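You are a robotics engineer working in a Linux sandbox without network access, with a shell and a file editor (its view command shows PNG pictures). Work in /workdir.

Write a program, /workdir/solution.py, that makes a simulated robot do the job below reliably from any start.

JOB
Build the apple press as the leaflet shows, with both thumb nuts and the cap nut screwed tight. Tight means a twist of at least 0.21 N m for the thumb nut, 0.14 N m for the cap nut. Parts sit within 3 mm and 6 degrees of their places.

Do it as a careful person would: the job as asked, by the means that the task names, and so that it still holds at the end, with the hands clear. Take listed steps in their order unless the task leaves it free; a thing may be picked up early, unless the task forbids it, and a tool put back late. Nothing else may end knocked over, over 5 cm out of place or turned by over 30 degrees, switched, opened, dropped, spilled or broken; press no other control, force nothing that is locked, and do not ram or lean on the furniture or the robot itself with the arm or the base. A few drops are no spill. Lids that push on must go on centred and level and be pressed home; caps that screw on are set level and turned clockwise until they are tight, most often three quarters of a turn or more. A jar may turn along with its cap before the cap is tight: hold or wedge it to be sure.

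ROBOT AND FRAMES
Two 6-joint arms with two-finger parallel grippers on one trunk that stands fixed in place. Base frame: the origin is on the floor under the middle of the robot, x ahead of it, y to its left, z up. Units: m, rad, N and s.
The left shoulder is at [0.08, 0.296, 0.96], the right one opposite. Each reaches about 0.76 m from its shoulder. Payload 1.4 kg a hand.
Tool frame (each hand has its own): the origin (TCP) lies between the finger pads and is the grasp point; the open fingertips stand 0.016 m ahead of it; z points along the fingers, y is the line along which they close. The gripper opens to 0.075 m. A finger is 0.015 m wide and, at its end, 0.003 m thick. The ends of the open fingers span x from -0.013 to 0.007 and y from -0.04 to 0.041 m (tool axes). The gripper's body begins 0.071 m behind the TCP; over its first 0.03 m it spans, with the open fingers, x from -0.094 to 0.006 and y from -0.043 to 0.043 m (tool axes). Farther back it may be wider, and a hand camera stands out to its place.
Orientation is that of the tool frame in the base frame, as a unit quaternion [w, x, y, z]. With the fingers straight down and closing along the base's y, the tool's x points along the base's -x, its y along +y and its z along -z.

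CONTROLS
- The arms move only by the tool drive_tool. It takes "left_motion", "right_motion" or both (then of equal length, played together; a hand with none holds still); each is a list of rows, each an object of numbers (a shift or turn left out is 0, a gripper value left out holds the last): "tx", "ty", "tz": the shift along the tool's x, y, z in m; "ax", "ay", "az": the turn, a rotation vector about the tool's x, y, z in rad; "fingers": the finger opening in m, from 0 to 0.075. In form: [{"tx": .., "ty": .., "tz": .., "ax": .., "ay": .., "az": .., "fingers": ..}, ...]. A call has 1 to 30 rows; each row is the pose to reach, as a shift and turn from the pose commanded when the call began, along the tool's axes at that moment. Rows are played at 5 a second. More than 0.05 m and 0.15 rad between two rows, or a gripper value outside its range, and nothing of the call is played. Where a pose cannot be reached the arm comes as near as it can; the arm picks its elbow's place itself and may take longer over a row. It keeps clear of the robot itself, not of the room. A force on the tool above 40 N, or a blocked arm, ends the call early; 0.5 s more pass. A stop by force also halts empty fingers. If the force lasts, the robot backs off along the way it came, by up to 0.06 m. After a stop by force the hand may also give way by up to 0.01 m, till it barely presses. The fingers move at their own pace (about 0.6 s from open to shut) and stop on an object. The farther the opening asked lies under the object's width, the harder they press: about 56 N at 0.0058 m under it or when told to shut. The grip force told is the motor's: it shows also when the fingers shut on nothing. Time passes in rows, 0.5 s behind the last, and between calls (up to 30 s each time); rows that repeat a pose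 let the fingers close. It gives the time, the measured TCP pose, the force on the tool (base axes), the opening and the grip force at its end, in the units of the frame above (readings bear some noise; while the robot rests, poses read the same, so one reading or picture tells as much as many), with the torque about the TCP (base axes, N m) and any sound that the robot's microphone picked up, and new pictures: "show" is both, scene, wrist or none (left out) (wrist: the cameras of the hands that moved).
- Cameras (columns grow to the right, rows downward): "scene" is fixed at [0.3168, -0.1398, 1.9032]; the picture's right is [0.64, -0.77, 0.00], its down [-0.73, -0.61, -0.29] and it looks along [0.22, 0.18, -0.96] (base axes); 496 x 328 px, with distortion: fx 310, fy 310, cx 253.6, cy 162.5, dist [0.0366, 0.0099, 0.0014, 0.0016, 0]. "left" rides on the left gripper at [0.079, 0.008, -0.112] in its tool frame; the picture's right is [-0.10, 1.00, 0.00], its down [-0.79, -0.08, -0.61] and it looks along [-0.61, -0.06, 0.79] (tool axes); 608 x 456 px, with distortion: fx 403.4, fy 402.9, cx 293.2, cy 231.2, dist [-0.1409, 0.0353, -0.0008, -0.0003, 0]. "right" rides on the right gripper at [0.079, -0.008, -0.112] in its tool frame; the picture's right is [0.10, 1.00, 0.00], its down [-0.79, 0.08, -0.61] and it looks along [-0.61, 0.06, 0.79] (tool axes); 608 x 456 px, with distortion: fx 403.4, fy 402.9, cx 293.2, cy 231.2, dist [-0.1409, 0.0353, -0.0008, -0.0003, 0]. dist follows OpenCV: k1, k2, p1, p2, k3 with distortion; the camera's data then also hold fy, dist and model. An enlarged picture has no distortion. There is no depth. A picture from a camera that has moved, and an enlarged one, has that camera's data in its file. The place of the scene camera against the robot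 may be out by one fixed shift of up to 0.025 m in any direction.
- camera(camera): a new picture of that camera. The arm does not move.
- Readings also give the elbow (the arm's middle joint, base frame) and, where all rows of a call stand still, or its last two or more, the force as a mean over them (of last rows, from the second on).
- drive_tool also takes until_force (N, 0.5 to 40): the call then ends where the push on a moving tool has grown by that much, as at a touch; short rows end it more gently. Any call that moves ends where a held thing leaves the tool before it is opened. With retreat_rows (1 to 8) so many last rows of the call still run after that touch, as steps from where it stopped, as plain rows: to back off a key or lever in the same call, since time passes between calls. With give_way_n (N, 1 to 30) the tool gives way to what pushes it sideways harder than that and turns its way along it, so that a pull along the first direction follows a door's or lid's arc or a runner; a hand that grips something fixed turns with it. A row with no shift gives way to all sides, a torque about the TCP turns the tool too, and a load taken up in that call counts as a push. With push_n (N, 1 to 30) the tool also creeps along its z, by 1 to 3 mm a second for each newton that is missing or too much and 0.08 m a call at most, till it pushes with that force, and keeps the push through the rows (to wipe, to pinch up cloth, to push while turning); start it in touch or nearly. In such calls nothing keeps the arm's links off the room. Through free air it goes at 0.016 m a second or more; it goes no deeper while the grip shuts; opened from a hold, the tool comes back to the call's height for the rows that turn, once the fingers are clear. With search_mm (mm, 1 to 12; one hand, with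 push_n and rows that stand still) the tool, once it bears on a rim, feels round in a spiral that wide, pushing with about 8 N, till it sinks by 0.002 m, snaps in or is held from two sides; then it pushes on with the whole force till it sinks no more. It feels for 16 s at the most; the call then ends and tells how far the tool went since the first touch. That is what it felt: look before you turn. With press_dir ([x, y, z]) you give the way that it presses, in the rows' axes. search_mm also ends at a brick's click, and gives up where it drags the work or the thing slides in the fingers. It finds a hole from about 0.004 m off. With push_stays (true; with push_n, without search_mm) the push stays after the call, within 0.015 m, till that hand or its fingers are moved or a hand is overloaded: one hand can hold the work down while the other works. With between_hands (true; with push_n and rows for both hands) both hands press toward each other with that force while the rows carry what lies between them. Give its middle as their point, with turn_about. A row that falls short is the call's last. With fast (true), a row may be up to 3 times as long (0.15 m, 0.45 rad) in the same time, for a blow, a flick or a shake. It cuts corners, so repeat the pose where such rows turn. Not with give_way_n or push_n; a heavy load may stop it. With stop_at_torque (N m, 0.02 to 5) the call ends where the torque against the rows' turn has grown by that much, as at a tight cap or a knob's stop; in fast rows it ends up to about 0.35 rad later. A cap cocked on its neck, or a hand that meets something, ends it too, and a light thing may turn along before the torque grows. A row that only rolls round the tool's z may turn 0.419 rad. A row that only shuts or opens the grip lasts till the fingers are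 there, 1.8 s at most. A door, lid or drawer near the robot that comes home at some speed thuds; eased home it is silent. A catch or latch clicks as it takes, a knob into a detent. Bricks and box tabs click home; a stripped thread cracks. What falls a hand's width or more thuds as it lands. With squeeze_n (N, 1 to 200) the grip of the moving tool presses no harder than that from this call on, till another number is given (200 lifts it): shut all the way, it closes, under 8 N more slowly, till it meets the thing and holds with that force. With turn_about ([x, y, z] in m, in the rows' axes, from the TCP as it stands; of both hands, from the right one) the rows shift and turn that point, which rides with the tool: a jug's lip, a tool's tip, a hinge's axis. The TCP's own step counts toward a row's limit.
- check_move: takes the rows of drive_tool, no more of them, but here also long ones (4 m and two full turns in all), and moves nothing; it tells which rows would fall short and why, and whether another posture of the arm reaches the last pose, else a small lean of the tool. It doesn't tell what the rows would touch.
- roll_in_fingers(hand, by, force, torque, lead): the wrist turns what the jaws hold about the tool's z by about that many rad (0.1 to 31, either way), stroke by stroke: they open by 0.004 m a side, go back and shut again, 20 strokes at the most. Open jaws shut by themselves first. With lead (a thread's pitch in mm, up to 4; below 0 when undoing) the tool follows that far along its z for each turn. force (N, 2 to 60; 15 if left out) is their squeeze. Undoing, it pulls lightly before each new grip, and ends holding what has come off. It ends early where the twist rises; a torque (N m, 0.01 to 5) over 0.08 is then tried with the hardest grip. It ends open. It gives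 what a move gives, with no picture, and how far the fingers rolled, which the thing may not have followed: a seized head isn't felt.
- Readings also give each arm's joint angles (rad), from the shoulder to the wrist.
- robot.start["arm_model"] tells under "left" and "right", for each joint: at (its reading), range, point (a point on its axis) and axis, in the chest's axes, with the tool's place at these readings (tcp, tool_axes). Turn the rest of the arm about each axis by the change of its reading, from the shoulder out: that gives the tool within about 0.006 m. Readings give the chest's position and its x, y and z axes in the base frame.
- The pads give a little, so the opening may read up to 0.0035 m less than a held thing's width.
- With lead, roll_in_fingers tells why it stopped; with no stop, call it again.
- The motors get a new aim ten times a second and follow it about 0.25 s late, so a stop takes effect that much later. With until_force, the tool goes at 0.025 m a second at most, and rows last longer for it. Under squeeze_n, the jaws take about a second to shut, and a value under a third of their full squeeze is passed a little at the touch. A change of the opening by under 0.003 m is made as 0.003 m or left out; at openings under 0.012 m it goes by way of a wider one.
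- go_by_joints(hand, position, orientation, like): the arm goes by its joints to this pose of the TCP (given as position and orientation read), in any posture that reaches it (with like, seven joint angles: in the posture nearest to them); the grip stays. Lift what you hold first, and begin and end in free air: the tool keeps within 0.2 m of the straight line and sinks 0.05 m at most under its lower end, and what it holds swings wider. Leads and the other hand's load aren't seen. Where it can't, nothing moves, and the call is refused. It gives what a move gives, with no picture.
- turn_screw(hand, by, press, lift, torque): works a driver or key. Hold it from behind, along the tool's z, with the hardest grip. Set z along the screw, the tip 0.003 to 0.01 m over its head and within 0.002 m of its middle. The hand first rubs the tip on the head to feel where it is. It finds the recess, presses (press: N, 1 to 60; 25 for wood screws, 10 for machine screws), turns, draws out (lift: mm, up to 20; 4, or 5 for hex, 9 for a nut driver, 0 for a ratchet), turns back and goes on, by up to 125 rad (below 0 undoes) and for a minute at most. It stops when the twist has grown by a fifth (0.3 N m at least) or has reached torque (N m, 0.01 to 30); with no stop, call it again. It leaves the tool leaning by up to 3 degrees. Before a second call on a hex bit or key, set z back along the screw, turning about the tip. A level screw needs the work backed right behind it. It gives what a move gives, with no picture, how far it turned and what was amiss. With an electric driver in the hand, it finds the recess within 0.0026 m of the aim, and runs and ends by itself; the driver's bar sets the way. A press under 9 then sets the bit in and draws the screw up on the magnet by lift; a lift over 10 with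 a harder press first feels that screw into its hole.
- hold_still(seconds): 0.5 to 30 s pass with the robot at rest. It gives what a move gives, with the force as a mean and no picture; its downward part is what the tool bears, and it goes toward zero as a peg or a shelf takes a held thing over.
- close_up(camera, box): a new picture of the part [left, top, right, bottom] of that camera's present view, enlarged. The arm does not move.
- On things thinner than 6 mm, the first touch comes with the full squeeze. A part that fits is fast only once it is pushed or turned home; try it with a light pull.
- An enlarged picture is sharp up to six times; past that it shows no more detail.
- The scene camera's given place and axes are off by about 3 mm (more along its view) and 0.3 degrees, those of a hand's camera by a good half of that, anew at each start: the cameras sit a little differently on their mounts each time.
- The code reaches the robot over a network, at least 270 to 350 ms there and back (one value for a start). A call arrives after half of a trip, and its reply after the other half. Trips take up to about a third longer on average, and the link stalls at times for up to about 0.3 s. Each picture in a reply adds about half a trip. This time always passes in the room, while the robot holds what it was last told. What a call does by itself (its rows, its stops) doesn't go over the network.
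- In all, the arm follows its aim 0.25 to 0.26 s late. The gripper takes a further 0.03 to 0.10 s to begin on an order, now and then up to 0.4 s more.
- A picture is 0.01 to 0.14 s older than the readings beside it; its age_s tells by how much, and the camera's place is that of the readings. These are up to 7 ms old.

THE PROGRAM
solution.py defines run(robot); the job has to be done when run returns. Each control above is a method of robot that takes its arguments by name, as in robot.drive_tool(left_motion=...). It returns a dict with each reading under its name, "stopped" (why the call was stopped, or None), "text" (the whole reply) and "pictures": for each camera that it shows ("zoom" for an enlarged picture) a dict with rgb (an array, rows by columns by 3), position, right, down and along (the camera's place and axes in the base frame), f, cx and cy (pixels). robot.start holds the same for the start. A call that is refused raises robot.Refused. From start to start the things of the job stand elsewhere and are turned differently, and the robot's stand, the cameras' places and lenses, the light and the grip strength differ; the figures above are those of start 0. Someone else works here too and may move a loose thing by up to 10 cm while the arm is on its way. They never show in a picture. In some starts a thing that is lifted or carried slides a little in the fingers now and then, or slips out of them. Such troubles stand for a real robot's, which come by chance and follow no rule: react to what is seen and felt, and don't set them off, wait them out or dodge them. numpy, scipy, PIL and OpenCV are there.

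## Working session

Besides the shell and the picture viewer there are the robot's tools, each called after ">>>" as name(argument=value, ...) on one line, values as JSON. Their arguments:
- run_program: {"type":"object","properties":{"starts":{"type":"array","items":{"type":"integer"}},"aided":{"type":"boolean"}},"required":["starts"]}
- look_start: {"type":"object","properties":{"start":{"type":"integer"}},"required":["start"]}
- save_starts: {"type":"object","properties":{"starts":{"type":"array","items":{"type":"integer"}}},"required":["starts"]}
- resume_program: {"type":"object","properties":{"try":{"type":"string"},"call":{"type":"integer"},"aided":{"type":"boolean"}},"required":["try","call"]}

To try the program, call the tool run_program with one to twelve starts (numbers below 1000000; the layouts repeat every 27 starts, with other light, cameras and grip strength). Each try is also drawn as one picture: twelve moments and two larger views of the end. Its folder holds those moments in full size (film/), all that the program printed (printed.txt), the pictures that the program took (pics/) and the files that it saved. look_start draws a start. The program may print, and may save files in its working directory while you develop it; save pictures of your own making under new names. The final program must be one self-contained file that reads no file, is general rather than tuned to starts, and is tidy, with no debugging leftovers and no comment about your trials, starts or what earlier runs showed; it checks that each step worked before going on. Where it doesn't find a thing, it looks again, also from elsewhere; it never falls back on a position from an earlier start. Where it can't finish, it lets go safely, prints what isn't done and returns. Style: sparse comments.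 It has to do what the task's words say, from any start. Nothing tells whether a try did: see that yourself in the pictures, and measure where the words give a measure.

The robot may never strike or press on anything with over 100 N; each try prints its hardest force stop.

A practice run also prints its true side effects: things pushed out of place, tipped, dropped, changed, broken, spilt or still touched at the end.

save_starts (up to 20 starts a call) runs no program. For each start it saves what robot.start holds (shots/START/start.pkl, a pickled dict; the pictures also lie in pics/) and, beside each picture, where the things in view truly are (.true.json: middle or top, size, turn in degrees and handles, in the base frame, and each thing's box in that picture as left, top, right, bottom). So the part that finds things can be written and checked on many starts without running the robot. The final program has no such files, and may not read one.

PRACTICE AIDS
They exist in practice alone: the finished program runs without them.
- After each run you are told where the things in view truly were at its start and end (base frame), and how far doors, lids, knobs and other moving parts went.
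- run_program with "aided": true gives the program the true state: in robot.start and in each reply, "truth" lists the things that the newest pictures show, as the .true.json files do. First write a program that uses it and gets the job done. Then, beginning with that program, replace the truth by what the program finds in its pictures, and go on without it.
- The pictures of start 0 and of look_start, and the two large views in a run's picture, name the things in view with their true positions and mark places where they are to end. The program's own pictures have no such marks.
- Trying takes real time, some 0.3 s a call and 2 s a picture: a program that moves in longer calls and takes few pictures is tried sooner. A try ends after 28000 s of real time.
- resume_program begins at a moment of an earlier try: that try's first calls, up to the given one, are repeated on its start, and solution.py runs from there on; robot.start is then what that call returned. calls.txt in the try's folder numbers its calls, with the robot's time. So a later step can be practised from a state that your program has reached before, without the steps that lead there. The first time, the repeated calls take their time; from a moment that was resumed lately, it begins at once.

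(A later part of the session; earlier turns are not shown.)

```bash
cd /workdir && ls && wc -l src/*.py && cat src/a_math.py src/f_arm.py
```

```text
bak
build.sh
dev
go.sh
pics
runs
shots
solution.py
src
start0
tmp
  112 src/a_math.py
  154 src/b_shapes.py
  147 src/c_parts.py
  167 src/d_vision.py
  117 src/e_world.py
  398 src/f_arm.py
   90 src/g_see.py
  135 src/h_find.py
  194 src/i_plan.py
  164 src/j_handle.py
  137 src/k_job.py
 1815 total
"""Builds the apple press.

Every part is measured by fitting an edge model to the pictures. One Kalman filter
holds the poses of the parts together with the calibration of the arms and cameras.
"""
from itertools import product

import cv2
import numpy as np
from scipy.linalg import block_diag
from scipy.spatial import ConvexHull
from scipy.spatial.distance import cdist

MM = 0.001
DEG = np.pi / 180
TABLE = 0.74
UP = np.array([0.0, 0.0, 1.0])
DOWN = np.diag([-1.0, 1.0, -1.0])


class Setback(Exception):
    """A step did not work out and may be tried again."""


# ---------------------------------------------------------------- geometry

def turn(v):
    return cv2.Rodrigues(np.array(v, float))[0]


def unturn(R):
    return cv2.Rodrigues(np.ascontiguousarray(R))[0].ravel()


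def pose(R=np.eye(3), p=(0, 0, 0)):
    T = np.eye(4)
    T[:3, :3], T[:3, 3] = R, p
    return T


def flat(x=0.0, y=0.0, z=0.0, yaw=0.0):
    return pose(turn([0, 0, yaw]), (x, y, z))


def leaning(p, heading, pitch):
    """A tool pose whose fingers lean from straight down toward the heading."""
    return pose(turn([0, 0, heading]) @ turn([0, -pitch, 0]) @ DOWN, p)


def moved(T, by):
    return pose(T[:3, :3], T[:3, 3] + by)


def inv(T):
    return pose(T[:3, :3].T, -T[:3, :3].T @ T[:3, 3])


def exp(x):
    return pose(turn(x[3:]), x[:3])


def log(T):
    return np.r_[T[:3, 3], unturn(T[:3, :3])]


def between(A, B, t):
    R = turn(t * unturn(B[:3, :3] @ A[:3, :3].T)) @ A[:3, :3]
    return pose(R, A[:3, 3] + t * (B[:3, 3] - A[:3, 3]))


def adjoint(T):
    R, A = T[:3, :3], np.zeros((6, 6))
    A[:3, :3] = A[3:, 3:] = R
    A[:3, 3:] = np.cross(T[:3, 3], R.T).T
    return A


def apply(T, P):
    return P @ T[:3, :3].T + T[:3, 3]


def norm(v):
    return np.linalg.norm(v, axis=-1)


def yaw_of(T):
    return np.arctan2(T[1, 0], T[0, 0])


def tilt_of(T):
    return np.arccos(np.clip(T[2, 2], -1, 1))


def wrap(a, period=2 * np.pi):
    return (a + period / 2) % period - period / 2


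def from_quaternion(q):
    w, v = q[0], np.array(q[1:], float)
    return turn(2 * np.arctan2(norm(v), w) * v / max(norm(v), 1e-12))


def to_quaternion(R):
    v = unturn(R)
    return [float(c) for c in np.r_[np.cos(norm(v) / 2), v * np.sinc(norm(v) / (2 * np.pi)) / 2]]


def spread(xy, z, tilt, yaw):
    """Covariance of a pose from its deviations in mm and degrees."""
    return np.diag(np.r_[np.broadcast_to(xy, 2) * MM, z * MM, np.broadcast_to(tilt, 2) * DEG, yaw * DEG] ** 2)


# ---------------------------------------------------------------- the arms

JOINTS = [0, 1, 3, 4, 5, 6]
STIFFNESS = np.array([80, 80, 80, 10, 10, 10.0])
FRICTION = np.array([5.5, 5, 7, 7, 9.5, 10]) * 1e-3
BACKLASH = np.array([3.8, 1.4, 0.4, 0.3, 1.2, 1.2]) * 1e-3
WANDER = np.array([2.4, 1.6, 2.0, 2.0, 1.6, 1.6]) * 1e-3
STRAIGHT_ELBOW = 0.24
ELBOW_ROOM = 0.05
OPEN = 75 * MM
HANDS = {}


def hand(opening):
    key = int(round(opening / MM))
    if key not in HANDS:
        HANDS[key] = hand_shape(key)
    return HANDS[key]


class Linkage:
    """Closed-form kinematics; links in the arm's plane are complex numbers."""

    def __init__(self, model, chest):
        q, self.range = np.array(model['at'])[JOINTS], np.array(model['range'])[JOINTS]
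        if model['axis'][0][2] > 0:
            mirror, zero = np.array([-1, 1, 1, 1, -1, -1]), np.array([0, 0, 0, 0, np.pi, 0])
            q, self.range = zero + mirror * q, np.sort(zero + mirror * self.range.T, 0).T
        self.range[2, 0] = STRAIGHT_ELBOW + 0.1
        points = np.array(model['point'])[JOINTS] + chest
        self.foot, plane = points[0], turn([0, 0, -q[0]])
        points, axis = (points - self.foot) @ plane, np.array(model['axis'])[JOINTS[4]] @ plane
        points[4] += axis * ((points[5] - points[4]) @ axis)
        c = points[:, 0] + 1j * points[:, 2]
        self.shoulder, self.links = c[1], np.diff(c[1:5]) * np.exp(1j * np.cumsum(q[1:4]))
        self.start = pose(np.array(model['tool_axes']).T, np.array(model['tcp']) + chest)
        self.tool = (self.start[:3, 3] - self.foot - plane @ (points[4] * [1, 0, 1])) @ self.start[:3, :3]

    def forward(self, q):
        """The tool's pose from the foot, and each joint's point and axis."""
        plane, pitch = turn([0, 0, -q[0]]), np.cumsum(q[1:4])
        c = np.cumsum(np.r_[0, self.shoulder, self.links * np.exp(-1j * pitch), 0])
        points = np.c_[c.real, np.zeros(6), c.imag] @ plane.T
        R = plane @ turn([0, pitch[2] - np.pi, 0]) @ turn([q[4] - np.pi / 2, 0, 0])
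        axes = np.array([-UP, plane[:, 1], plane[:, 1], plane[:, 1], R[:, 0], R[:, 2]])
        R = R @ turn([0, 0, q[5]]) @ DOWN
        return pose(R, points[5] + R @ self.tool), points, axes

    def inverse(self, T):
        """Joint angles for a pose from the foot, and by how far it is out of reach."""
        wrist = T[:3, 3] - T[:3, :3] @ self.tool
        heading = np.arctan2(wrist[1], wrist[0])
        M = turn([0, 0, -heading]) @ T[:3, :3] @ DOWN
        pitch = np.pi + np.arctan2(M[0, 2], M[2, 2])
        upper, fore, neck = self.links
        span = np.hypot(wrist[0], wrist[1]) + 1j * wrist[2] - neck * np.exp(-1j * pitch) - self.shoulder
        bend = np.arccos(np.clip((abs(span) ** 2 - abs(upper) ** 2 - abs(fore) ** 2) / (2 * abs(upper * fore)), -1, 1))
        elbow = bend + np.angle(fore / upper)
        shoulder = np.angle((upper + fore * np.exp(-1j * elbow)) / span)
        q = [-heading, shoulder, elbow, pitch - shoulder - elbow, np.arccos(np.clip(M[1, 2], -1, 1)),
             np.arctan2(M[1, 0], M[1, 1])]
        return np.array(q), max(abs(span) - abs(upper) - abs(fore), 0)


class Arm(Frame):
    """An arm's calibration, and moves that allow for its friction, play and softness."""

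    def __init__(self, world, robot, side):
        start = robot.start
        self.world, self.robot, self.side, self.parent = world, robot, side, None
        self.sign = 1 if side == 'left' else -1
        self.linkage = Linkage(start['arm_model'][side], np.array(start['chest position']))
        self.offsets, self.wander = np.zeros(6), np.zeros(6)
        self.base, self.end = pose(p=self.linkage.foot), pose()
        sd = np.r_[[0.025, 0.035, 0.035, 0.045, 0.03, 0.03], WANDER, [4 * MM] * 3, [0.01] * 3, [3 * MM] * 3, [0.02] * 3]
        self.states = world.add(self, np.diag(sd ** 2))
        picture = start['pictures'][side]
        self.mount = inv(self.linkage.start) @ camera_pose(picture)
        self.camera = Frame(world, self, self.mount, spread(1.7, 1.7, 0.25, 0.25))
        self.camera.name, self.camera.lens = side, Lens(picture)
        self.hand = Body(world, side + ' hand', hand(OPEN), self, pose(), np.zeros((6, 6)))
        self.q, self.play, self.drive = None, np.zeros(6), np.zeros(6)
        self.friction, self.bias, self.run = np.ones(6), np.array([0, -0.1, -0.05, 0, 0, 0]), np.zeros(6)
        self.doubt = np.tile(np.diag([0.2, 0.2]) ** 2, (6, 1, 1))
        self.held, self.adrift = None, False
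        self.take_readings(start)
        self.command = self.q.copy()
        world.arms.append(self)

    # -- where it is

    @property
    def angles(self):
        return self.q - BACKLASH * self.play

    @property
    def T(self):
        return self.place(self.angles)

    def place(self, q):
        return self.base @ self.linkage.forward(q + self.offsets + self.wander)[0] @ self.end

    def solve(self, T):
        """Joint angles for a true pose, and how much room they leave to the limits."""
        q, short = self.linkage.inverse(inv(self.base) @ T @ inv(self.end))
        q = q - self.offsets - self.wander
        room = min((q - self.linkage.range[:, 0]).min(), (self.linkage.range[:, 1] - q).min())
        return q, min(room, -10 * short) if short else room

    def jacobian(self):
        T, points, axes = self.linkage.forward(self.angles + self.offsets + self.wander)
        T = T @ self.end
        joints = np.c_[np.cross(axes, T[:3, 3] - points) @ T[:3, :3], axes @ T[:3, :3]].T
        J = np.zeros((6, len(self.world.P)))
        J[:, self.states] = np.c_[joints, joints, adjoint(inv(T)), np.eye(6)]
        return J

    def correct(self, dx):
        self.offsets, self.wander = self.offsets + dx[:6], self.wander + dx[6:12]
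        self.base, self.end = self.base @ exp(dx[12:18]), self.end @ exp(dx[18:])

    def forget(self, share):
        """Part of the small error that the calibration cannot explain is drawn anew."""
        i, keep, P = slice(self.states.start + 6, self.states.start + 12), np.sqrt(np.ones(6) - share), self.world.P
        self.wander = self.wander * keep
        P[i] *= keep[:, None]
        P[:, i] *= keep
        P[i, i] += np.diag(share * WANDER ** 2)

    def balls(self, q=None):
        """Spheres that cover the arm behind the gripper's body."""
        T, points, _ = self.linkage.forward((self.angles if q is None else q) + self.offsets)
        wrist = apply(T @ self.end, np.array([[-44, 0, -100], [-44, 0, -135], [82, 0, -118], [50, 0, -112]]) * MM)
        links = np.vstack([np.linspace(points[k], points[k + 1], 5)[1:] for k in (1, 2)])
        centres = np.vstack([wrist, links, points[4], points[4] + 0.04 * (T[:3, :3] @ [-1, 0, 0])])
        return apply(self.base, centres), np.r_[32, 32, 18, 8, [42] * 8, 38, 34] * MM

    def take_pose(self, T):
        q = self.linkage.inverse(moved(T, -self.linkage.foot))[0]
        if self.q is not None:
            self.play = np.clip(self.play + (q - self.q) / BACKLASH, -1, 1)
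        self.q = q

    def take_readings(self, reply):
        self.take_pose(pose(from_quaternion(reply[self.side + '_orientation']), reply[self.side + '_position']))
        self.width = reply[self.side + '_grip_width']
        self.hand.shape = hand(self.width)

    # -- moving

    def give(self, q, force, point, torque=(0, 0, 0)):
        """How far the joints must be led for the hand to exert a force at a point of the tool."""
        T, points, axes = self.linkage.forward(q + self.offsets)
        return (np.cross(axes, apply(T, point) - points) @ force + axes @ np.array(torque, float)) / STIFFNESS

    def drag(self, q, load):
        """The lead that overcomes each joint's friction, which grows with its load."""
        T, points, axes = self.linkage.forward(q + self.offsets)
        centres = [(points[1] + points[2]) / 2, (points[2] + points[3]) / 2, points[4], apply(T, np.array([-0.03, 0, -0.08]))]
        masses = np.array([[1.4, 1, 0.8, 0.8]] * 2 + [[0, 1, 0.8, 0.8], [0, 0, 0.8, 0.8]] + [[0, 0, 0, 0.8]] * 2)
        weight = 9.81 * np.cross(axes, masses @ centres - masses.sum(1)[:, None] * points)[:, 2]
        return FRICTION + 0.145 * np.abs(weight / STIFFNESS + load)

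    def follow(self, path, fingers=None, lead=None, hold=2, free=True, **options):
        """Plays joint angles row by row; lead is added to press on something."""
        steps, commands = np.diff([self.angles] + list(path), axis=0), []
        for k, (q, step) in enumerate(zip(path, steps)):
            self.drive = np.clip(self.drive + step / 0.0015, -1, 1)
            self.run = np.where(self.run * self.drive < 0, 0, self.run) + step
            load = np.zeros(6) if lead is None else lead[k].copy()
            if self.held:
                load += self.give(q, 9.81 * self.held.mass * UP, apply(self.held.rel, self.held.shape.centre))
            drag = self.drag(q, load)
            commands.append(q + load + BACKLASH * self.drive + drag * (self.friction * self.drive + self.bias))
        reply = self.send(commands + commands[-1:] * hold, fingers, options)
        travel, sure = np.abs(steps).sum(), (self.run * self.drive > 0.012) & (np.abs(self.drive) == 1)
        self.forget(np.r_[0.1 if travel < 0.2 and sure[0] else 0.6, [1 - np.exp(-travel / 0.5) * 0.95] * 5])
        if free and not self.adrift:
            self.play = np.where(sure, self.drive, self.play)
            self.learn(sure & (np.abs(steps.sum(0)) > 0.004), (path[-1] - self.angles) / drag, travel)
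        return reply

    def learn(self, sure, miss, travel):
        """Tracks each joint's friction and sag from how far it fell short."""
        for j in range(6):
            P, h = self.doubt[j], np.array([self.drive[j], 1.0])
            P += np.eye(2) * 0.015 ** 2 * (1 + 2 * travel)
            if sure[j] and abs(miss[j]) < 1.2:
                gain = P @ h / (h @ P @ h + 0.25 ** 2)
                self.friction[j] += gain[0] * miss[j]
                self.bias[j] += gain[1] * miss[j]
                P -= np.outer(gain, h @ P)

    def send(self, commands, fingers, options):
        rows, low, high = [], *self.linkage.range.T
        for q in commands:
            last, q = rows[-1] if rows else self.command, np.clip(q, low - 0.02, high)
            step = log(inv(self.linkage.forward(last)[0]) @ self.linkage.forward(q)[0])
            n = int(max(norm(step[:3]) / 0.047, norm(step[3:]) / 0.14)) + 1
            rows += list(np.linspace(last, q, n + 1)[1:])
        for i in range(0, len(rows), 30):
            origin = inv(self.linkage.forward(self.command)[0])
            motion = [dict(zip(('tx', 'ty', 'tz', 'ax', 'ay', 'az'),
                               map(float, log(origin @ self.linkage.forward(q)[0])))) for q in rows[i:i + 30]]
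            for row, opening in zip(motion, [] if fingers is None else np.broadcast_to(fingers, len(rows))[i:]):
                row['fingers'] = float(opening)
            reply = self.robot.drive_tool(**{self.side + '_motion': motion}, **options)
            self.command = rows[i:i + 30][-1]
            self.take_readings(reply)
            if reply['stopped']:
                for arm in self.world.arms:
                    arm.take_readings(reply)
                    arm.command, arm.drive = arm.q.copy(), np.zeros(6)
            elif 'out of reach' in reply['text']:
                self.command = self.q + self.drag(self.q, 0) * (self.friction * self.drive + self.bias)
                reply['stopped'] = 'fell short'
            if reply['stopped']:
                self.adrift = True
                break
        return reply

    def anchor(self):
        """After a stop the commanded pose is known only roughly, so it is set anew."""
        if self.adrift:
            T = moved(self.linkage.forward(self.command)[0], self.linkage.foot)
            try:
                self.take_readings(self.robot.go_by_joints(hand=self.side, position=T[:3, 3].tolist(),
                                                           orientation=to_quaternion(T[:3, :3])))
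                self.adrift = False
            except self.robot.Refused:
                pass

    def timed(self, waypoints, speed=1.0):
        """Rows along the waypoints, with rounded corners and a soft start and stop."""
        def cost(Q):
            T = [self.linkage.forward(q)[0] for q in Q]
            steps = np.array([log(inv(A) @ B) for A, B in zip(T, T[1:])])
            return np.max([norm(steps[:, :3]) / 0.04, norm(steps[:, 3:]) / 0.12,
                           np.abs(np.diff(Q, axis=0)).max(1) / 0.15], 0) + 1e-6

        def resample(Q, at):
            along = np.r_[0, np.cumsum(cost(Q))]
            return np.array([np.interp(at(along[-1]), along, column) for column in Q.T]).T

        def profile(length):
            n = int(np.ceil(min(length / speed + 2.5, np.sqrt(10 * length / speed) + 9 * (length > 2.5 * speed))))
            k = np.arange(n) + 0.5
            v = np.minimum(np.minimum(k, n - k) / 2.5, 1)
            return length * np.cumsum(v) / v.sum()

        Q = resample(np.array(waypoints), lambda length: np.linspace(0, length, int(2 * length) + 6))
        for _ in range(3):
            Q[1:-1] = (Q[:-2] + 2 * Q[1:-1] + Q[2:]) / 4
        return resample(Q, profile)

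    def line(self, goal, speed=0.4):
        n = int(norm(goal[:3, 3] - self.T[:3, 3]) / 0.01) + 2
        solved = [self.solve(between(self.T, goal, t)) for t in np.linspace(0, 1, n)]
        if min(room for _, room in solved[1:]) < -0.02:
            raise Setback('out of reach')
        return self.timed([q for q, _ in solved], speed)

    def glide(self, goal, speed=0.4, **options):
        return self.follow(self.line(goal, speed), **options)

    def steer(self, point, goal, force=np.zeros(3)):
        """A short, exact move of a point of the tool, for which the two hand joints rest."""
        ways = np.array([[1, 0, 0, 0, 0, 0], [0, 1, 0, -1, 0, 0], [0, 0, 1, -1, 0, 0]], float)
        q, start, path = self.angles, apply(self.T, point), []
        shares = np.linspace(0, 1, int(norm(goal - start) / 0.004) + 3)[1:]
        for share in shares:
            for _ in range(2):
                at = apply(self.place(q), point)
                J = np.array([apply(self.place(q + 1e-4 * way), point) - at for way in ways]).T / 1e-4
                q = q + np.linalg.solve(J, start + share * (goal - start) - at) @ ways
            path.append(q)
        if (q - self.angles)[0] * self.drive[0] < 0 and abs(q - self.angles)[0] < 0.0012:
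            path = [np.r_[self.angles[0], q[1:]] for q in path]
        self.drive[4:] = 0
        return self.push(path, np.outer(shares ** 2, force), point) if force.any() else self.follow(path)

    def push(self, path, forces, point, **options):
        lead = [self.give(q, force, point) for q, force in zip(path, forces)]
        return self.follow(path, lead=lead, free=False, **options)

    def relax(self):
        self.drive = np.zeros(6)
        return self.follow([self.angles], hold=1, free=False)

    def grip(self, opening, rows=4, **options):
        return self.send([self.command] * rows, opening, options)

    # -- keeping clear

    def cover(self, q, opening, held, step):
        """Points and spheres that stand for the arm and what it holds."""
        T, shape = self.place(q), self.hand.shape if opening is None else hand(opening)
        centres, radii = self.balls(q)
        P = [apply(T, shape.skin(step))]
        if held is None and self.held:
            held = self.held.shape, self.held.rel
        if held:
            P.append(apply(T @ held[1], held[0].skin(9 * MM)))
        P = np.vstack(P)
        return np.vstack([P, centres]), np.r_[np.zeros(len(P)), radii]

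    def clearance(self, q, opening=None, ignore=(), cap=0.03, held=None):
        """The least gap to the table and to the things on it."""
        P, sizes = self.cover(q, opening, held, (7 if cap > 0.01 else 4) * MM)
        gap = min(cap, (P[:, 2] - sizes).min() - self.world.floor)
        low, high = (P - sizes[:, None]).min(0), (P + sizes[:, None]).max(0)
        for body in self.world.bodies:
            if body is not self.held and body not in ignore:
                B = body.T
                middle = apply(B, body.shape.centre)
                if norm(np.clip(middle, low, high) - middle) < body.shape.radius + cap:
                    near = norm(P - middle) < body.shape.radius + cap + sizes
                    gap = min(gap, body.shape.distance(apply(inv(B), P[near]), sizes[near], cap))
        return gap

    def apart(self, q, opening=None):
        """The least gap to the other arm."""
        (A, a), (B, b) = self.cover(q, opening, None, 0.02), self.other.cover(self.other.angles, None, None, 0.02)
        return (cdist(A, B) - a[:, None] - b).min()

    @property
    def other(self):
        return self.world.arms[self.world.arms[0] is self]

    def raised(self, q, height, back=0.0):
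        """The same hand higher up, drawn in as far as the reach demands."""
        T = self.place(q)
        inward = (self.linkage.foot - T[:3, 3]) * [1, 1, 0]
        for pull in back + np.arange(0, 0.2, 0.02):
            new, room = self.solve(moved(T, height * UP + pull * inward / norm(inward)))
            if room > 0.02:
                return new
        return q - [0, 2 * height, 0, 0, 0, 0]

    def route(self, goal, opening=None, margin=0.018):
        self.anchor()
        start = self.angles
        ends = [(self.place(q), max(self.clearance(q, opening), -0.004) - 0.003) for q in (start, goal)]
        z, shy = np.array([T[2, 3] for T, _ in ends]), min(ELBOW_ROOM, self.apart(start, opening) - 0.005)

        def free(path):
            Q = np.vstack([start, path])
            Q = np.vstack([Q[1:-1], (Q[1:] + Q[:-1]) / 2])
            for q in Q[np.random.default_rng(0).permutation(len(Q))]:
                p = self.place(q)[:3, 3]
                need = min([margin] + [gap + 0.12 * max(norm(p - T[:3, 3]) - 0.03, 0) for T, gap in ends])
                if self.clearance(q, opening, cap=margin + MM) < need or self.apart(q, opening) < shy:
                    return False
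            return True

        plans = [[start, goal]]
        for back in (0, 0.06, 0.14):
            for extra in (0, 0.03, 0.06, 0.1, 0.15, 0.2):
                heights = z.max() + extra - z
                plans.append([start, self.raised(start, heights[0], back), self.raised(goal, heights[1], back), goal])
                if back:
                    plans.append([start, self.raised(start, heights[0])] + plans[-1][1:3]
                                 + [self.raised(goal, heights[1]), goal])
        plans.sort(key=lambda plan: np.abs(np.diff(plan, axis=0)).max(1).sum())
        for plan in plans:
            path = self.timed(plan)
            if free(path):
                return path
        return None

    def travel(self, goal, fingers=None):
        (q, room), opening = self.solve(goal), max(fingers or 0, self.width)
        if room < 0:
            raise Setback('out of reach')
        path = self.route(q, opening)
        if path is None and not self.other.held:
            self.other.park()
        for margin in (0.018, 0.011, 0.006):
            path = self.route(q, opening, margin) if path is None else path
        if path is None:
            raise Setback('no free way')
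        return self.follow(path, fingers)

    def park(self):
        q = self.solve(leaning((0.27, self.sign * 0.36, 1.0), self.sign * 15 * DEG, 10 * DEG))[0]
        if np.abs(q - self.angles).max() > 0.1:
            for margin in (0.018, 0.008):
                path = self.route(q, None, margin)
                if path is not None:
                    return self.follow(path)
            raise Setback('no free way')
        return None

    def make_room(self, poses):
        if min(self.apart(self.solve(T)[0]) for T in poses) < ELBOW_ROOM:
            self.other.park()
```

```bash
cd /workdir && cat src/j_handle.py src/k_job.py
```

```text
# ---------------------------------------------------------------- handling

class Moved(Setback):
    def __init__(self, body):
        super().__init__(f'the {body.name} is not where it was')
        self.body = body


class Handler:
    """Picks parts up and sets them in, guided by the cameras."""

    def __init__(self, world, eyes):
        self.world, self.eyes = world, eyes

    def confirm(self, arm, body):
        bodies = [body.parent, body] if body.parent else [body]
        if self.eyes.look(arm.camera, bodies, corners(body), 30)[-1].quality < 0.58:
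            raise Moved(body)

    def reach(self, arm, body, grip):
        arm.make_room([body.T @ grip.T, moved(body.T @ grip.T, 0.08 * UP)])
        arm.travel(moved(body.T @ grip.T, STANDOFF * UP), grip.opening)
        self.confirm(arm, body)
        if norm((body.T @ grip.T - arm.T)[:2, 3]) > 2 * MM:
            arm.glide(moved(body.T @ grip.T, 0.7 * STANDOFF * UP), 0.25)
            self.confirm(arm, body)
        goal = body.T @ grip.T
        arm.glide(moved(goal, MM * UP), 0.25)
        for _ in range(2):
            note('reach miss', ((arm.T - goal)[:3, 3] / MM).round(1), mmdeg(inv(goal) @ arm.T)[3:])  # dev
            if norm((goal - arm.T)[:3, 3]) < 2.5 * MM:
                return
            arm.steer(np.zeros(3), goal[:3, 3])
        if norm((goal - arm.T)[:3, 3]) > 4 * MM:
            arm.glide(moved(arm.T, STANDOFF * UP))
            raise Setback(f'the fingers met something at the {body.name}')

    def close(self, arm, grip, squeeze=200):
        reply = arm.grip(0, 1, squeeze_n=squeeze)
        note('closed', round(arm.width / MM, 1), 'of', grip.width / MM, reply[arm.side + '_grasp_force'])  # dev
        return abs(arm.width - grip.width + 1.5 * MM) < 3.5 * MM

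    def take(self, arm, body, grip, lift):
        self.reach(arm, body, grip)
        G = flat(*grip.point, grip.heading)
        pads = inv(grip.T) @ G
        askew = log(inv(arm.T @ pads) @ body.T @ G)
        if not self.close(arm, grip):
            arm.grip(grip.opening)
            arm.glide(moved(arm.T, STANDOFF * UP))
            raise Moved(body)
        A = adjoint(G)
        body.put(arm, pads @ exp(askew * [1, 0, 1, 0, 1, grip.round]) @ inv(G),
                 A @ spread((1.5, 0.5), 1.5, (2, 3), 2) @ A.T)
        arm.held, arm.slide = body, A @ spread((1, 0.1), 1, (0.5, 1.5), 0.5) @ A.T
        arm.glide(moved(arm.T, lift * UP))

    def error(self, task, body, seat):
        """The part's offset from its seat, in the seat's frame."""
        return log(inv(task.frame() @ seat) @ body.T)

    def aim(self, task, body, seat, height):
        return task.frame() @ flat(z=height) @ seat @ inv(body.rel)

    def watch(self, task, body, seat):
        around = apply(task.frame() @ seat, level(ngon(0.03, 8), 0))
        for camera in (task.arm.other.camera, task.arm.camera):
            self.eyes.look(camera, task.marks + [body], np.vstack([corners(body), around]), 25)
        T, A = body.relative(task.parent)
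        note('  error', mmdeg(inv(seat) @ T), 'sd', np.sqrt(np.diag(A @ self.world.P @ A.T)) / np.r_[[MM] * 3, [DEG] * 3])  # dev

    def lower(self, task, body, seat, height, force, speed=0.1):
        arm = task.arm
        path = arm.line(self.aim(task, body, seat, height), speed)
        path = np.vstack([path, path[-1:]])
        reply = arm.push(path, np.outer(np.linspace(0, 1, len(path) + 1)[1:] ** 2, -force * UP), body.rel[:3, 3])
        note('  lowered to', round(height / MM, 1), force, mmdeg(exp(self.error(task, body, seat))), reply[arm.side + '_contact_force'])  # dev
        return self.error(task, body, seat)[2]

    def enter(self, task, body, seat):
        """Brings the part into the mouth of its seat; all joints keep their direction on the way."""
        arm = task.arm
        arm.make_room([self.aim(task, body, seat, height) for height in (task.release, task.entry + 0.05)])
        hover = self.aim(task, body, seat, task.entry + 0.02)
        offset = self.way_out(arm, hover)
        aside = np.cross(UP, hover[:3, 3] - arm.linkage.foot)
        aside /= norm(aside)
        aside *= np.sign(offset @ aside if abs(offset @ aside) > 0.003 else arm.solve(hover)[0][0] - arm.angles[0])
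        arm.travel(moved(hover, offset + max(0.007 - offset @ aside, 0) * aside))
        mouth = task.frame() @ flat(z=task.entry) @ seat
        rim = level(1.1 * body.shape.corners[body.shape.corners[:, 2] < 1.5 * MM, :2], MM)
        stand_by(arm.other, np.vstack([apply(mouth, rim), apply(mouth, rim + 0.012 * UP), apply(body.T, rim)]))
        body.loosen(4 * arm.slide)
        self.watch(task, body, seat)
        for _ in range(8):
            arm.glide(moved(self.aim(task, body, seat, task.entry + 0.011), 0.0025 * aside), 0.3)
            body.loosen(arm.slide)
            self.watch(task, body, seat)
            self.creep(task, body, seat, task.entry + 0.003)
            self.watch(task, body, seat)  # dev
            if self.creep(task, body, seat, task.entry - 0.005, 1.5) < task.entry - 0.003:
                return
            self.watch(task, body, seat)  # dev
            arm.glide(moved(self.aim(task, body, seat, task.entry + 0.022), 0.005 * aside), 0.3)
        raise Setback(f'the {body.name} does not go in')

    @staticmethod
    def way_out(arm, T):
        """The shortest free, straight way from a pose to where the part has room to be a little off."""
        least = min(arm.clearance(arm.solve(T)[0]) - 1.5 * MM, 5 * MM)
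        ways = [UP] + [np.r_[way, rise] for rise in (0.9, 0.4) for way in ngon(np.sqrt(1 - rise ** 2), 12)]
        best = 0.0, 0 * UP
        for length in np.arange(0, 0.15, 0.01):
            for way in ways[:1 if length == 0 else None]:
                q, room = arm.solve(moved(T, length * way))
                gap = arm.clearance(q, cap=0.013) if room > 0.04 else -1
                if gap > 0.012:
                    return length * way
                if gap < least:
                    ways = [other for other in ways if other is not way]
                elif gap > best[0] + MM:
                    best = gap, length * way
        return best[1]

    def creep(self, task, body, seat, height, force=0.0):
        reply = task.arm.steer(body.rel[:3, 3], (task.frame() @ seat)[:3, 3] + height * UP, -force * UP)
        note('  crept to', round(height / MM, 1), force, mmdeg(exp(self.error(task, body, seat))), reply[task.arm.side + '_contact_force'])  # dev
        return self.error(task, body, seat)[2]

    def let_go(self, task, body, grip, seat):
        arm = task.arm
        arm.relax()
        arm.held = None
        body.put(task.parent, seat, task.play)
        arm.grip(grip.loose, 2)
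        arm.glide(moved(arm.T, (task.entry - task.release + 0.015) * UP), 0.25)

    def fit(self, task):
        body, grip, seat = task.plan()
        note('plan', body.name, f'cost {task.cost:.1f} pitch {grip.pitch / DEG:.0f} width {grip.width / MM}', grip.point)  # dev
        self.take(task.arm, body, grip, task.lift)
        self.enter(task, body, seat)
        self.lower(task, body, seat, task.release, task.force, 0.2)
        self.let_go(task, body, grip, seat)
        self.watch(task, body, seat)
        return body

    def haul(self, stand, arm, grip, poses):
        self.reach(arm, stand, grip)
        if self.close(arm, grip):
            shift = arm.T[:3, 3] - (poses[0] @ grip.T)[:3, 3]
            path = arm.timed([arm.solve(moved(T @ grip.T, shift))[0] for T in poses], 0.3)
            path = np.vstack([[arm.angles] * 2, path, path[-1:], path[-1:]])
            way = (poses[-1] @ grip.T - poses[0] @ grip.T)[:3, 3]
            share = np.interp(np.arange(len(path)), [-1, 2, len(path) - 4, len(path) - 1], [0, 1, 1, 0])
            reply = arm.push(path, np.outer(share, 23 * way / norm(way)), PAD)
            note('hauled', mmdeg(inv(poses[-1] @ grip.T) @ arm.T), reply[arm.side + '_contact_force'])  # dev
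            arm.relax()
            stand.put(None, moved(poses[-1], (arm.T - poses[-1] @ grip.T)[:3, 3] * [1, 1, 0]), spread(8, 0.3, 0.05, 5))
        arm.grip(grip.opening, 2)
        arm.glide(moved(arm.T, STANDOFF * UP))
        self.eyes.look(arm.camera, [stand])


# ---------------------------------------------------------------- the job

class Job:
    def __init__(self, robot):
        self.robot, self.world = robot, World()
        self.world.floor = TABLE + 0.14
        self.left, self.right = (Arm(self.world, robot, side) for side in ('left', 'right'))
        self.eyes = Eyes(self.world, robot)
        self.finder, self.handler = Finder(self.world, self.eyes), Handler(self.world, self.eyes)
        self.progress = 0

    def every(self, kind):
        return [body for body in self.world.bodies if body.kind is kind]

    def one(self, kind):
        return self.every(kind)[0]

    def find_stand(self):
        scene = self.eyes.scene
        for _ in range(3):
            self.stand = self.finder.discover(self.eyes.shoot(scene), STAND)
            if self.stand:
                return
        raise Setback('the stand is not in sight')

    def calibrate(self, arm):
        target = self.stand.T[:3, 3] + 0.08 * UP
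        for distance, steep, swing, roll in ((0.4, 45, 0, 0), (0.33, 55, 25, -25), (0.33, 35, -20, 30)):
            go_and_see(arm, target, distance, steep, arm.sign * swing, arm.sign * roll)
            self.eyes.look(arm.camera, [self.stand, arm.hand])

    def survey(self, arm, wanted, spots):
        for x, y in spots:
            missing = [kind for kind in dict.fromkeys(wanted) if len(self.every(kind)) < wanted.count(kind)]
            if not missing:
                return
            try:
                go_and_see(arm, np.array([x, y, TABLE]), 0.42, 20 + 70 * (x - 0.42))
            except Setback:
                continue
            view = self.eyes.shoot(arm.camera)
            for body in [self.stand] + self.every(RING):
                self.world.observe(view, body)
            for kind in missing:
                while len(self.every(kind)) < wanted.count(kind) and self.finder.discover(view, kind):
                    pass
        if any(len(self.every(kind)) < wanted.count(kind) for kind in wanted):
            raise Setback('a part is not in sight')

    def look_around(self):
        self.find_stand()
        if self.right.T[1, 3] > -0.2:
            self.right.park()
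        self.calibrate(self.left)
        self.survey(self.left, [FULL_RACK, BEAM], [(0.45, 0.26), (0.68, 0.26), (0.56, 0.36), (0.38, 0.2), (0.74, 0.12)])
        self.left.park()
        self.calibrate(self.right)
        self.survey(self.right, [RING, WHEEL, HOOP, PLATE, NUT, NUT, CAP],
                    [(0.66, -0.32), (0.53, -0.27), (0.41, -0.25), (0.68, -0.46), (0.45, -0.42), (0.45, -0.08),
                     (0.66, -0.18), (0.58, -0.42), (0.35, -0.3)])
        rack, beam = self.one(FULL_RACK), self.one(BEAM)
        rack.kind, rack.shape = RACK, RACK.shape
        for x, y in SLOTS:
            self.finder.add(STAVE, rack, flat(x, y, STAVE.foot), spread(0.9, 0.2, 0.4, 1))
        self.finder.add(REST, None, grounded(beam.T, TABLE), spread(2, 0.3, 0.05, 1))
        self.world.floor = TABLE

    def draw_stand_near(self):
        for _ in range(2):
            plan = plan_haul(self.world, self.stand)
            if plan:
                self.handler.haul(self.stand, *plan)
                note('stand at', mmdeg(self.stand.T), 'wanted', mmdeg(plan[2][-1]))  # dev

    def relocate(self, body):
        """Seeks a part round where it was last seen."""
        last = body.T
        x, y = last[:2, 3]
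        arm = self.left if y > 0.1 else self.right
        self.world.bodies.remove(body)
        for distance, steep, swing in ((0.42, 20 + 70 * (x - 0.42), 0), (0.4, 40, 25), (0.4, 40, -25)):
            go_and_see(arm, np.array([x, y, TABLE]), distance, steep, swing)
            view = self.eyes.shoot(arm.camera)
            self.world.observe(view, self.stand)
            found = self.finder.spot(view, body.kind, (x - 0.14, x + 0.14, y - 0.14, y + 0.14))
            if found:
                self.world.bodies.append(body)
                body.put(None, *found[:2])
                self.world.observe(found[2], body)
                return
        raise Setback(f'the {body.name} is lost')

    def attempt(self, step):
        for _ in range(3):
            try:
                return step()
            except Moved as trouble:
                note(trouble)  # dev
                self.relocate(trouble.body)
        raise Setback('gave up')

    def fit_ring(self):
        self.handler.fit(Task(self.right, self.every(RING), wall_grips(57.15, 19, 20.8), self.stand, eight(39.8), 21.4, 13))

    def fit_stave(self):
        ring, staves = self.one(RING), self.every(STAVE)
        placed = [stave for stave in staves if stave.parent is ring]
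        pockets = [P @ flat(57.15 * MM) for P in eight(0)]
        pockets = [P for P in pockets if all(norm((P - stave.rel)[:2, 3]) > 0.02 for stave in placed)]
        P = max(pockets, key=lambda P: norm(((ring.T @ P)[:3, 3] - self.left.linkage.foot)[:2]))
        ring.loosen(spread(0.3, 0.05, 0.05, 0.2))
        self.handler.fit(StaveTask(self.left, [stave for stave in staves if stave not in placed], stave_grips(), ring,
                                   [P, P @ flat(yaw=np.pi)], 19.8, force=6, marks=[self.stand]))

    def fit_hoop(self):
        self.handler.fit(Task(self.right, self.every(HOOP), wall_grips(62.75, 25.2, 2.8), self.one(RING), eight(94.5), 15.5, 1,
                              force=8, marks=[self.stand] + self.every(STAVE)))

    def fit_plate(self):
        seats = [flat(z=61.2 * MM, yaw=k * np.pi / 12) for k in range(24)]
        self.handler.fit(Task(self.right, self.every(PLATE), round_grips(62, 26.3, 9), self.stand, seats, 102, 12,
                              marks=self.every(HOOP)))

    def fit_beam(self):
        self.handler.fit(Task(self.left, self.every(BEAM), round_grips(34, 15.8, 9), self.stand, eight(185)[::4], 27,
                              force=8, lift=45, marks=self.every(HOOP)))

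    def steps(self):
        return ([('look', self.look_around), ('stand', self.draw_stand_near), ('ring', self.fit_ring)]
                + [(f'stave{k + 1}', self.fit_stave) for k in range(8)]
                + [('hoop', self.fit_hoop), ('plate', self.fit_plate), ('beam', self.fit_beam)])


def eight(z):
    return [flat(z=z * MM, yaw=k * np.pi / 4) for k in range(8)]
```

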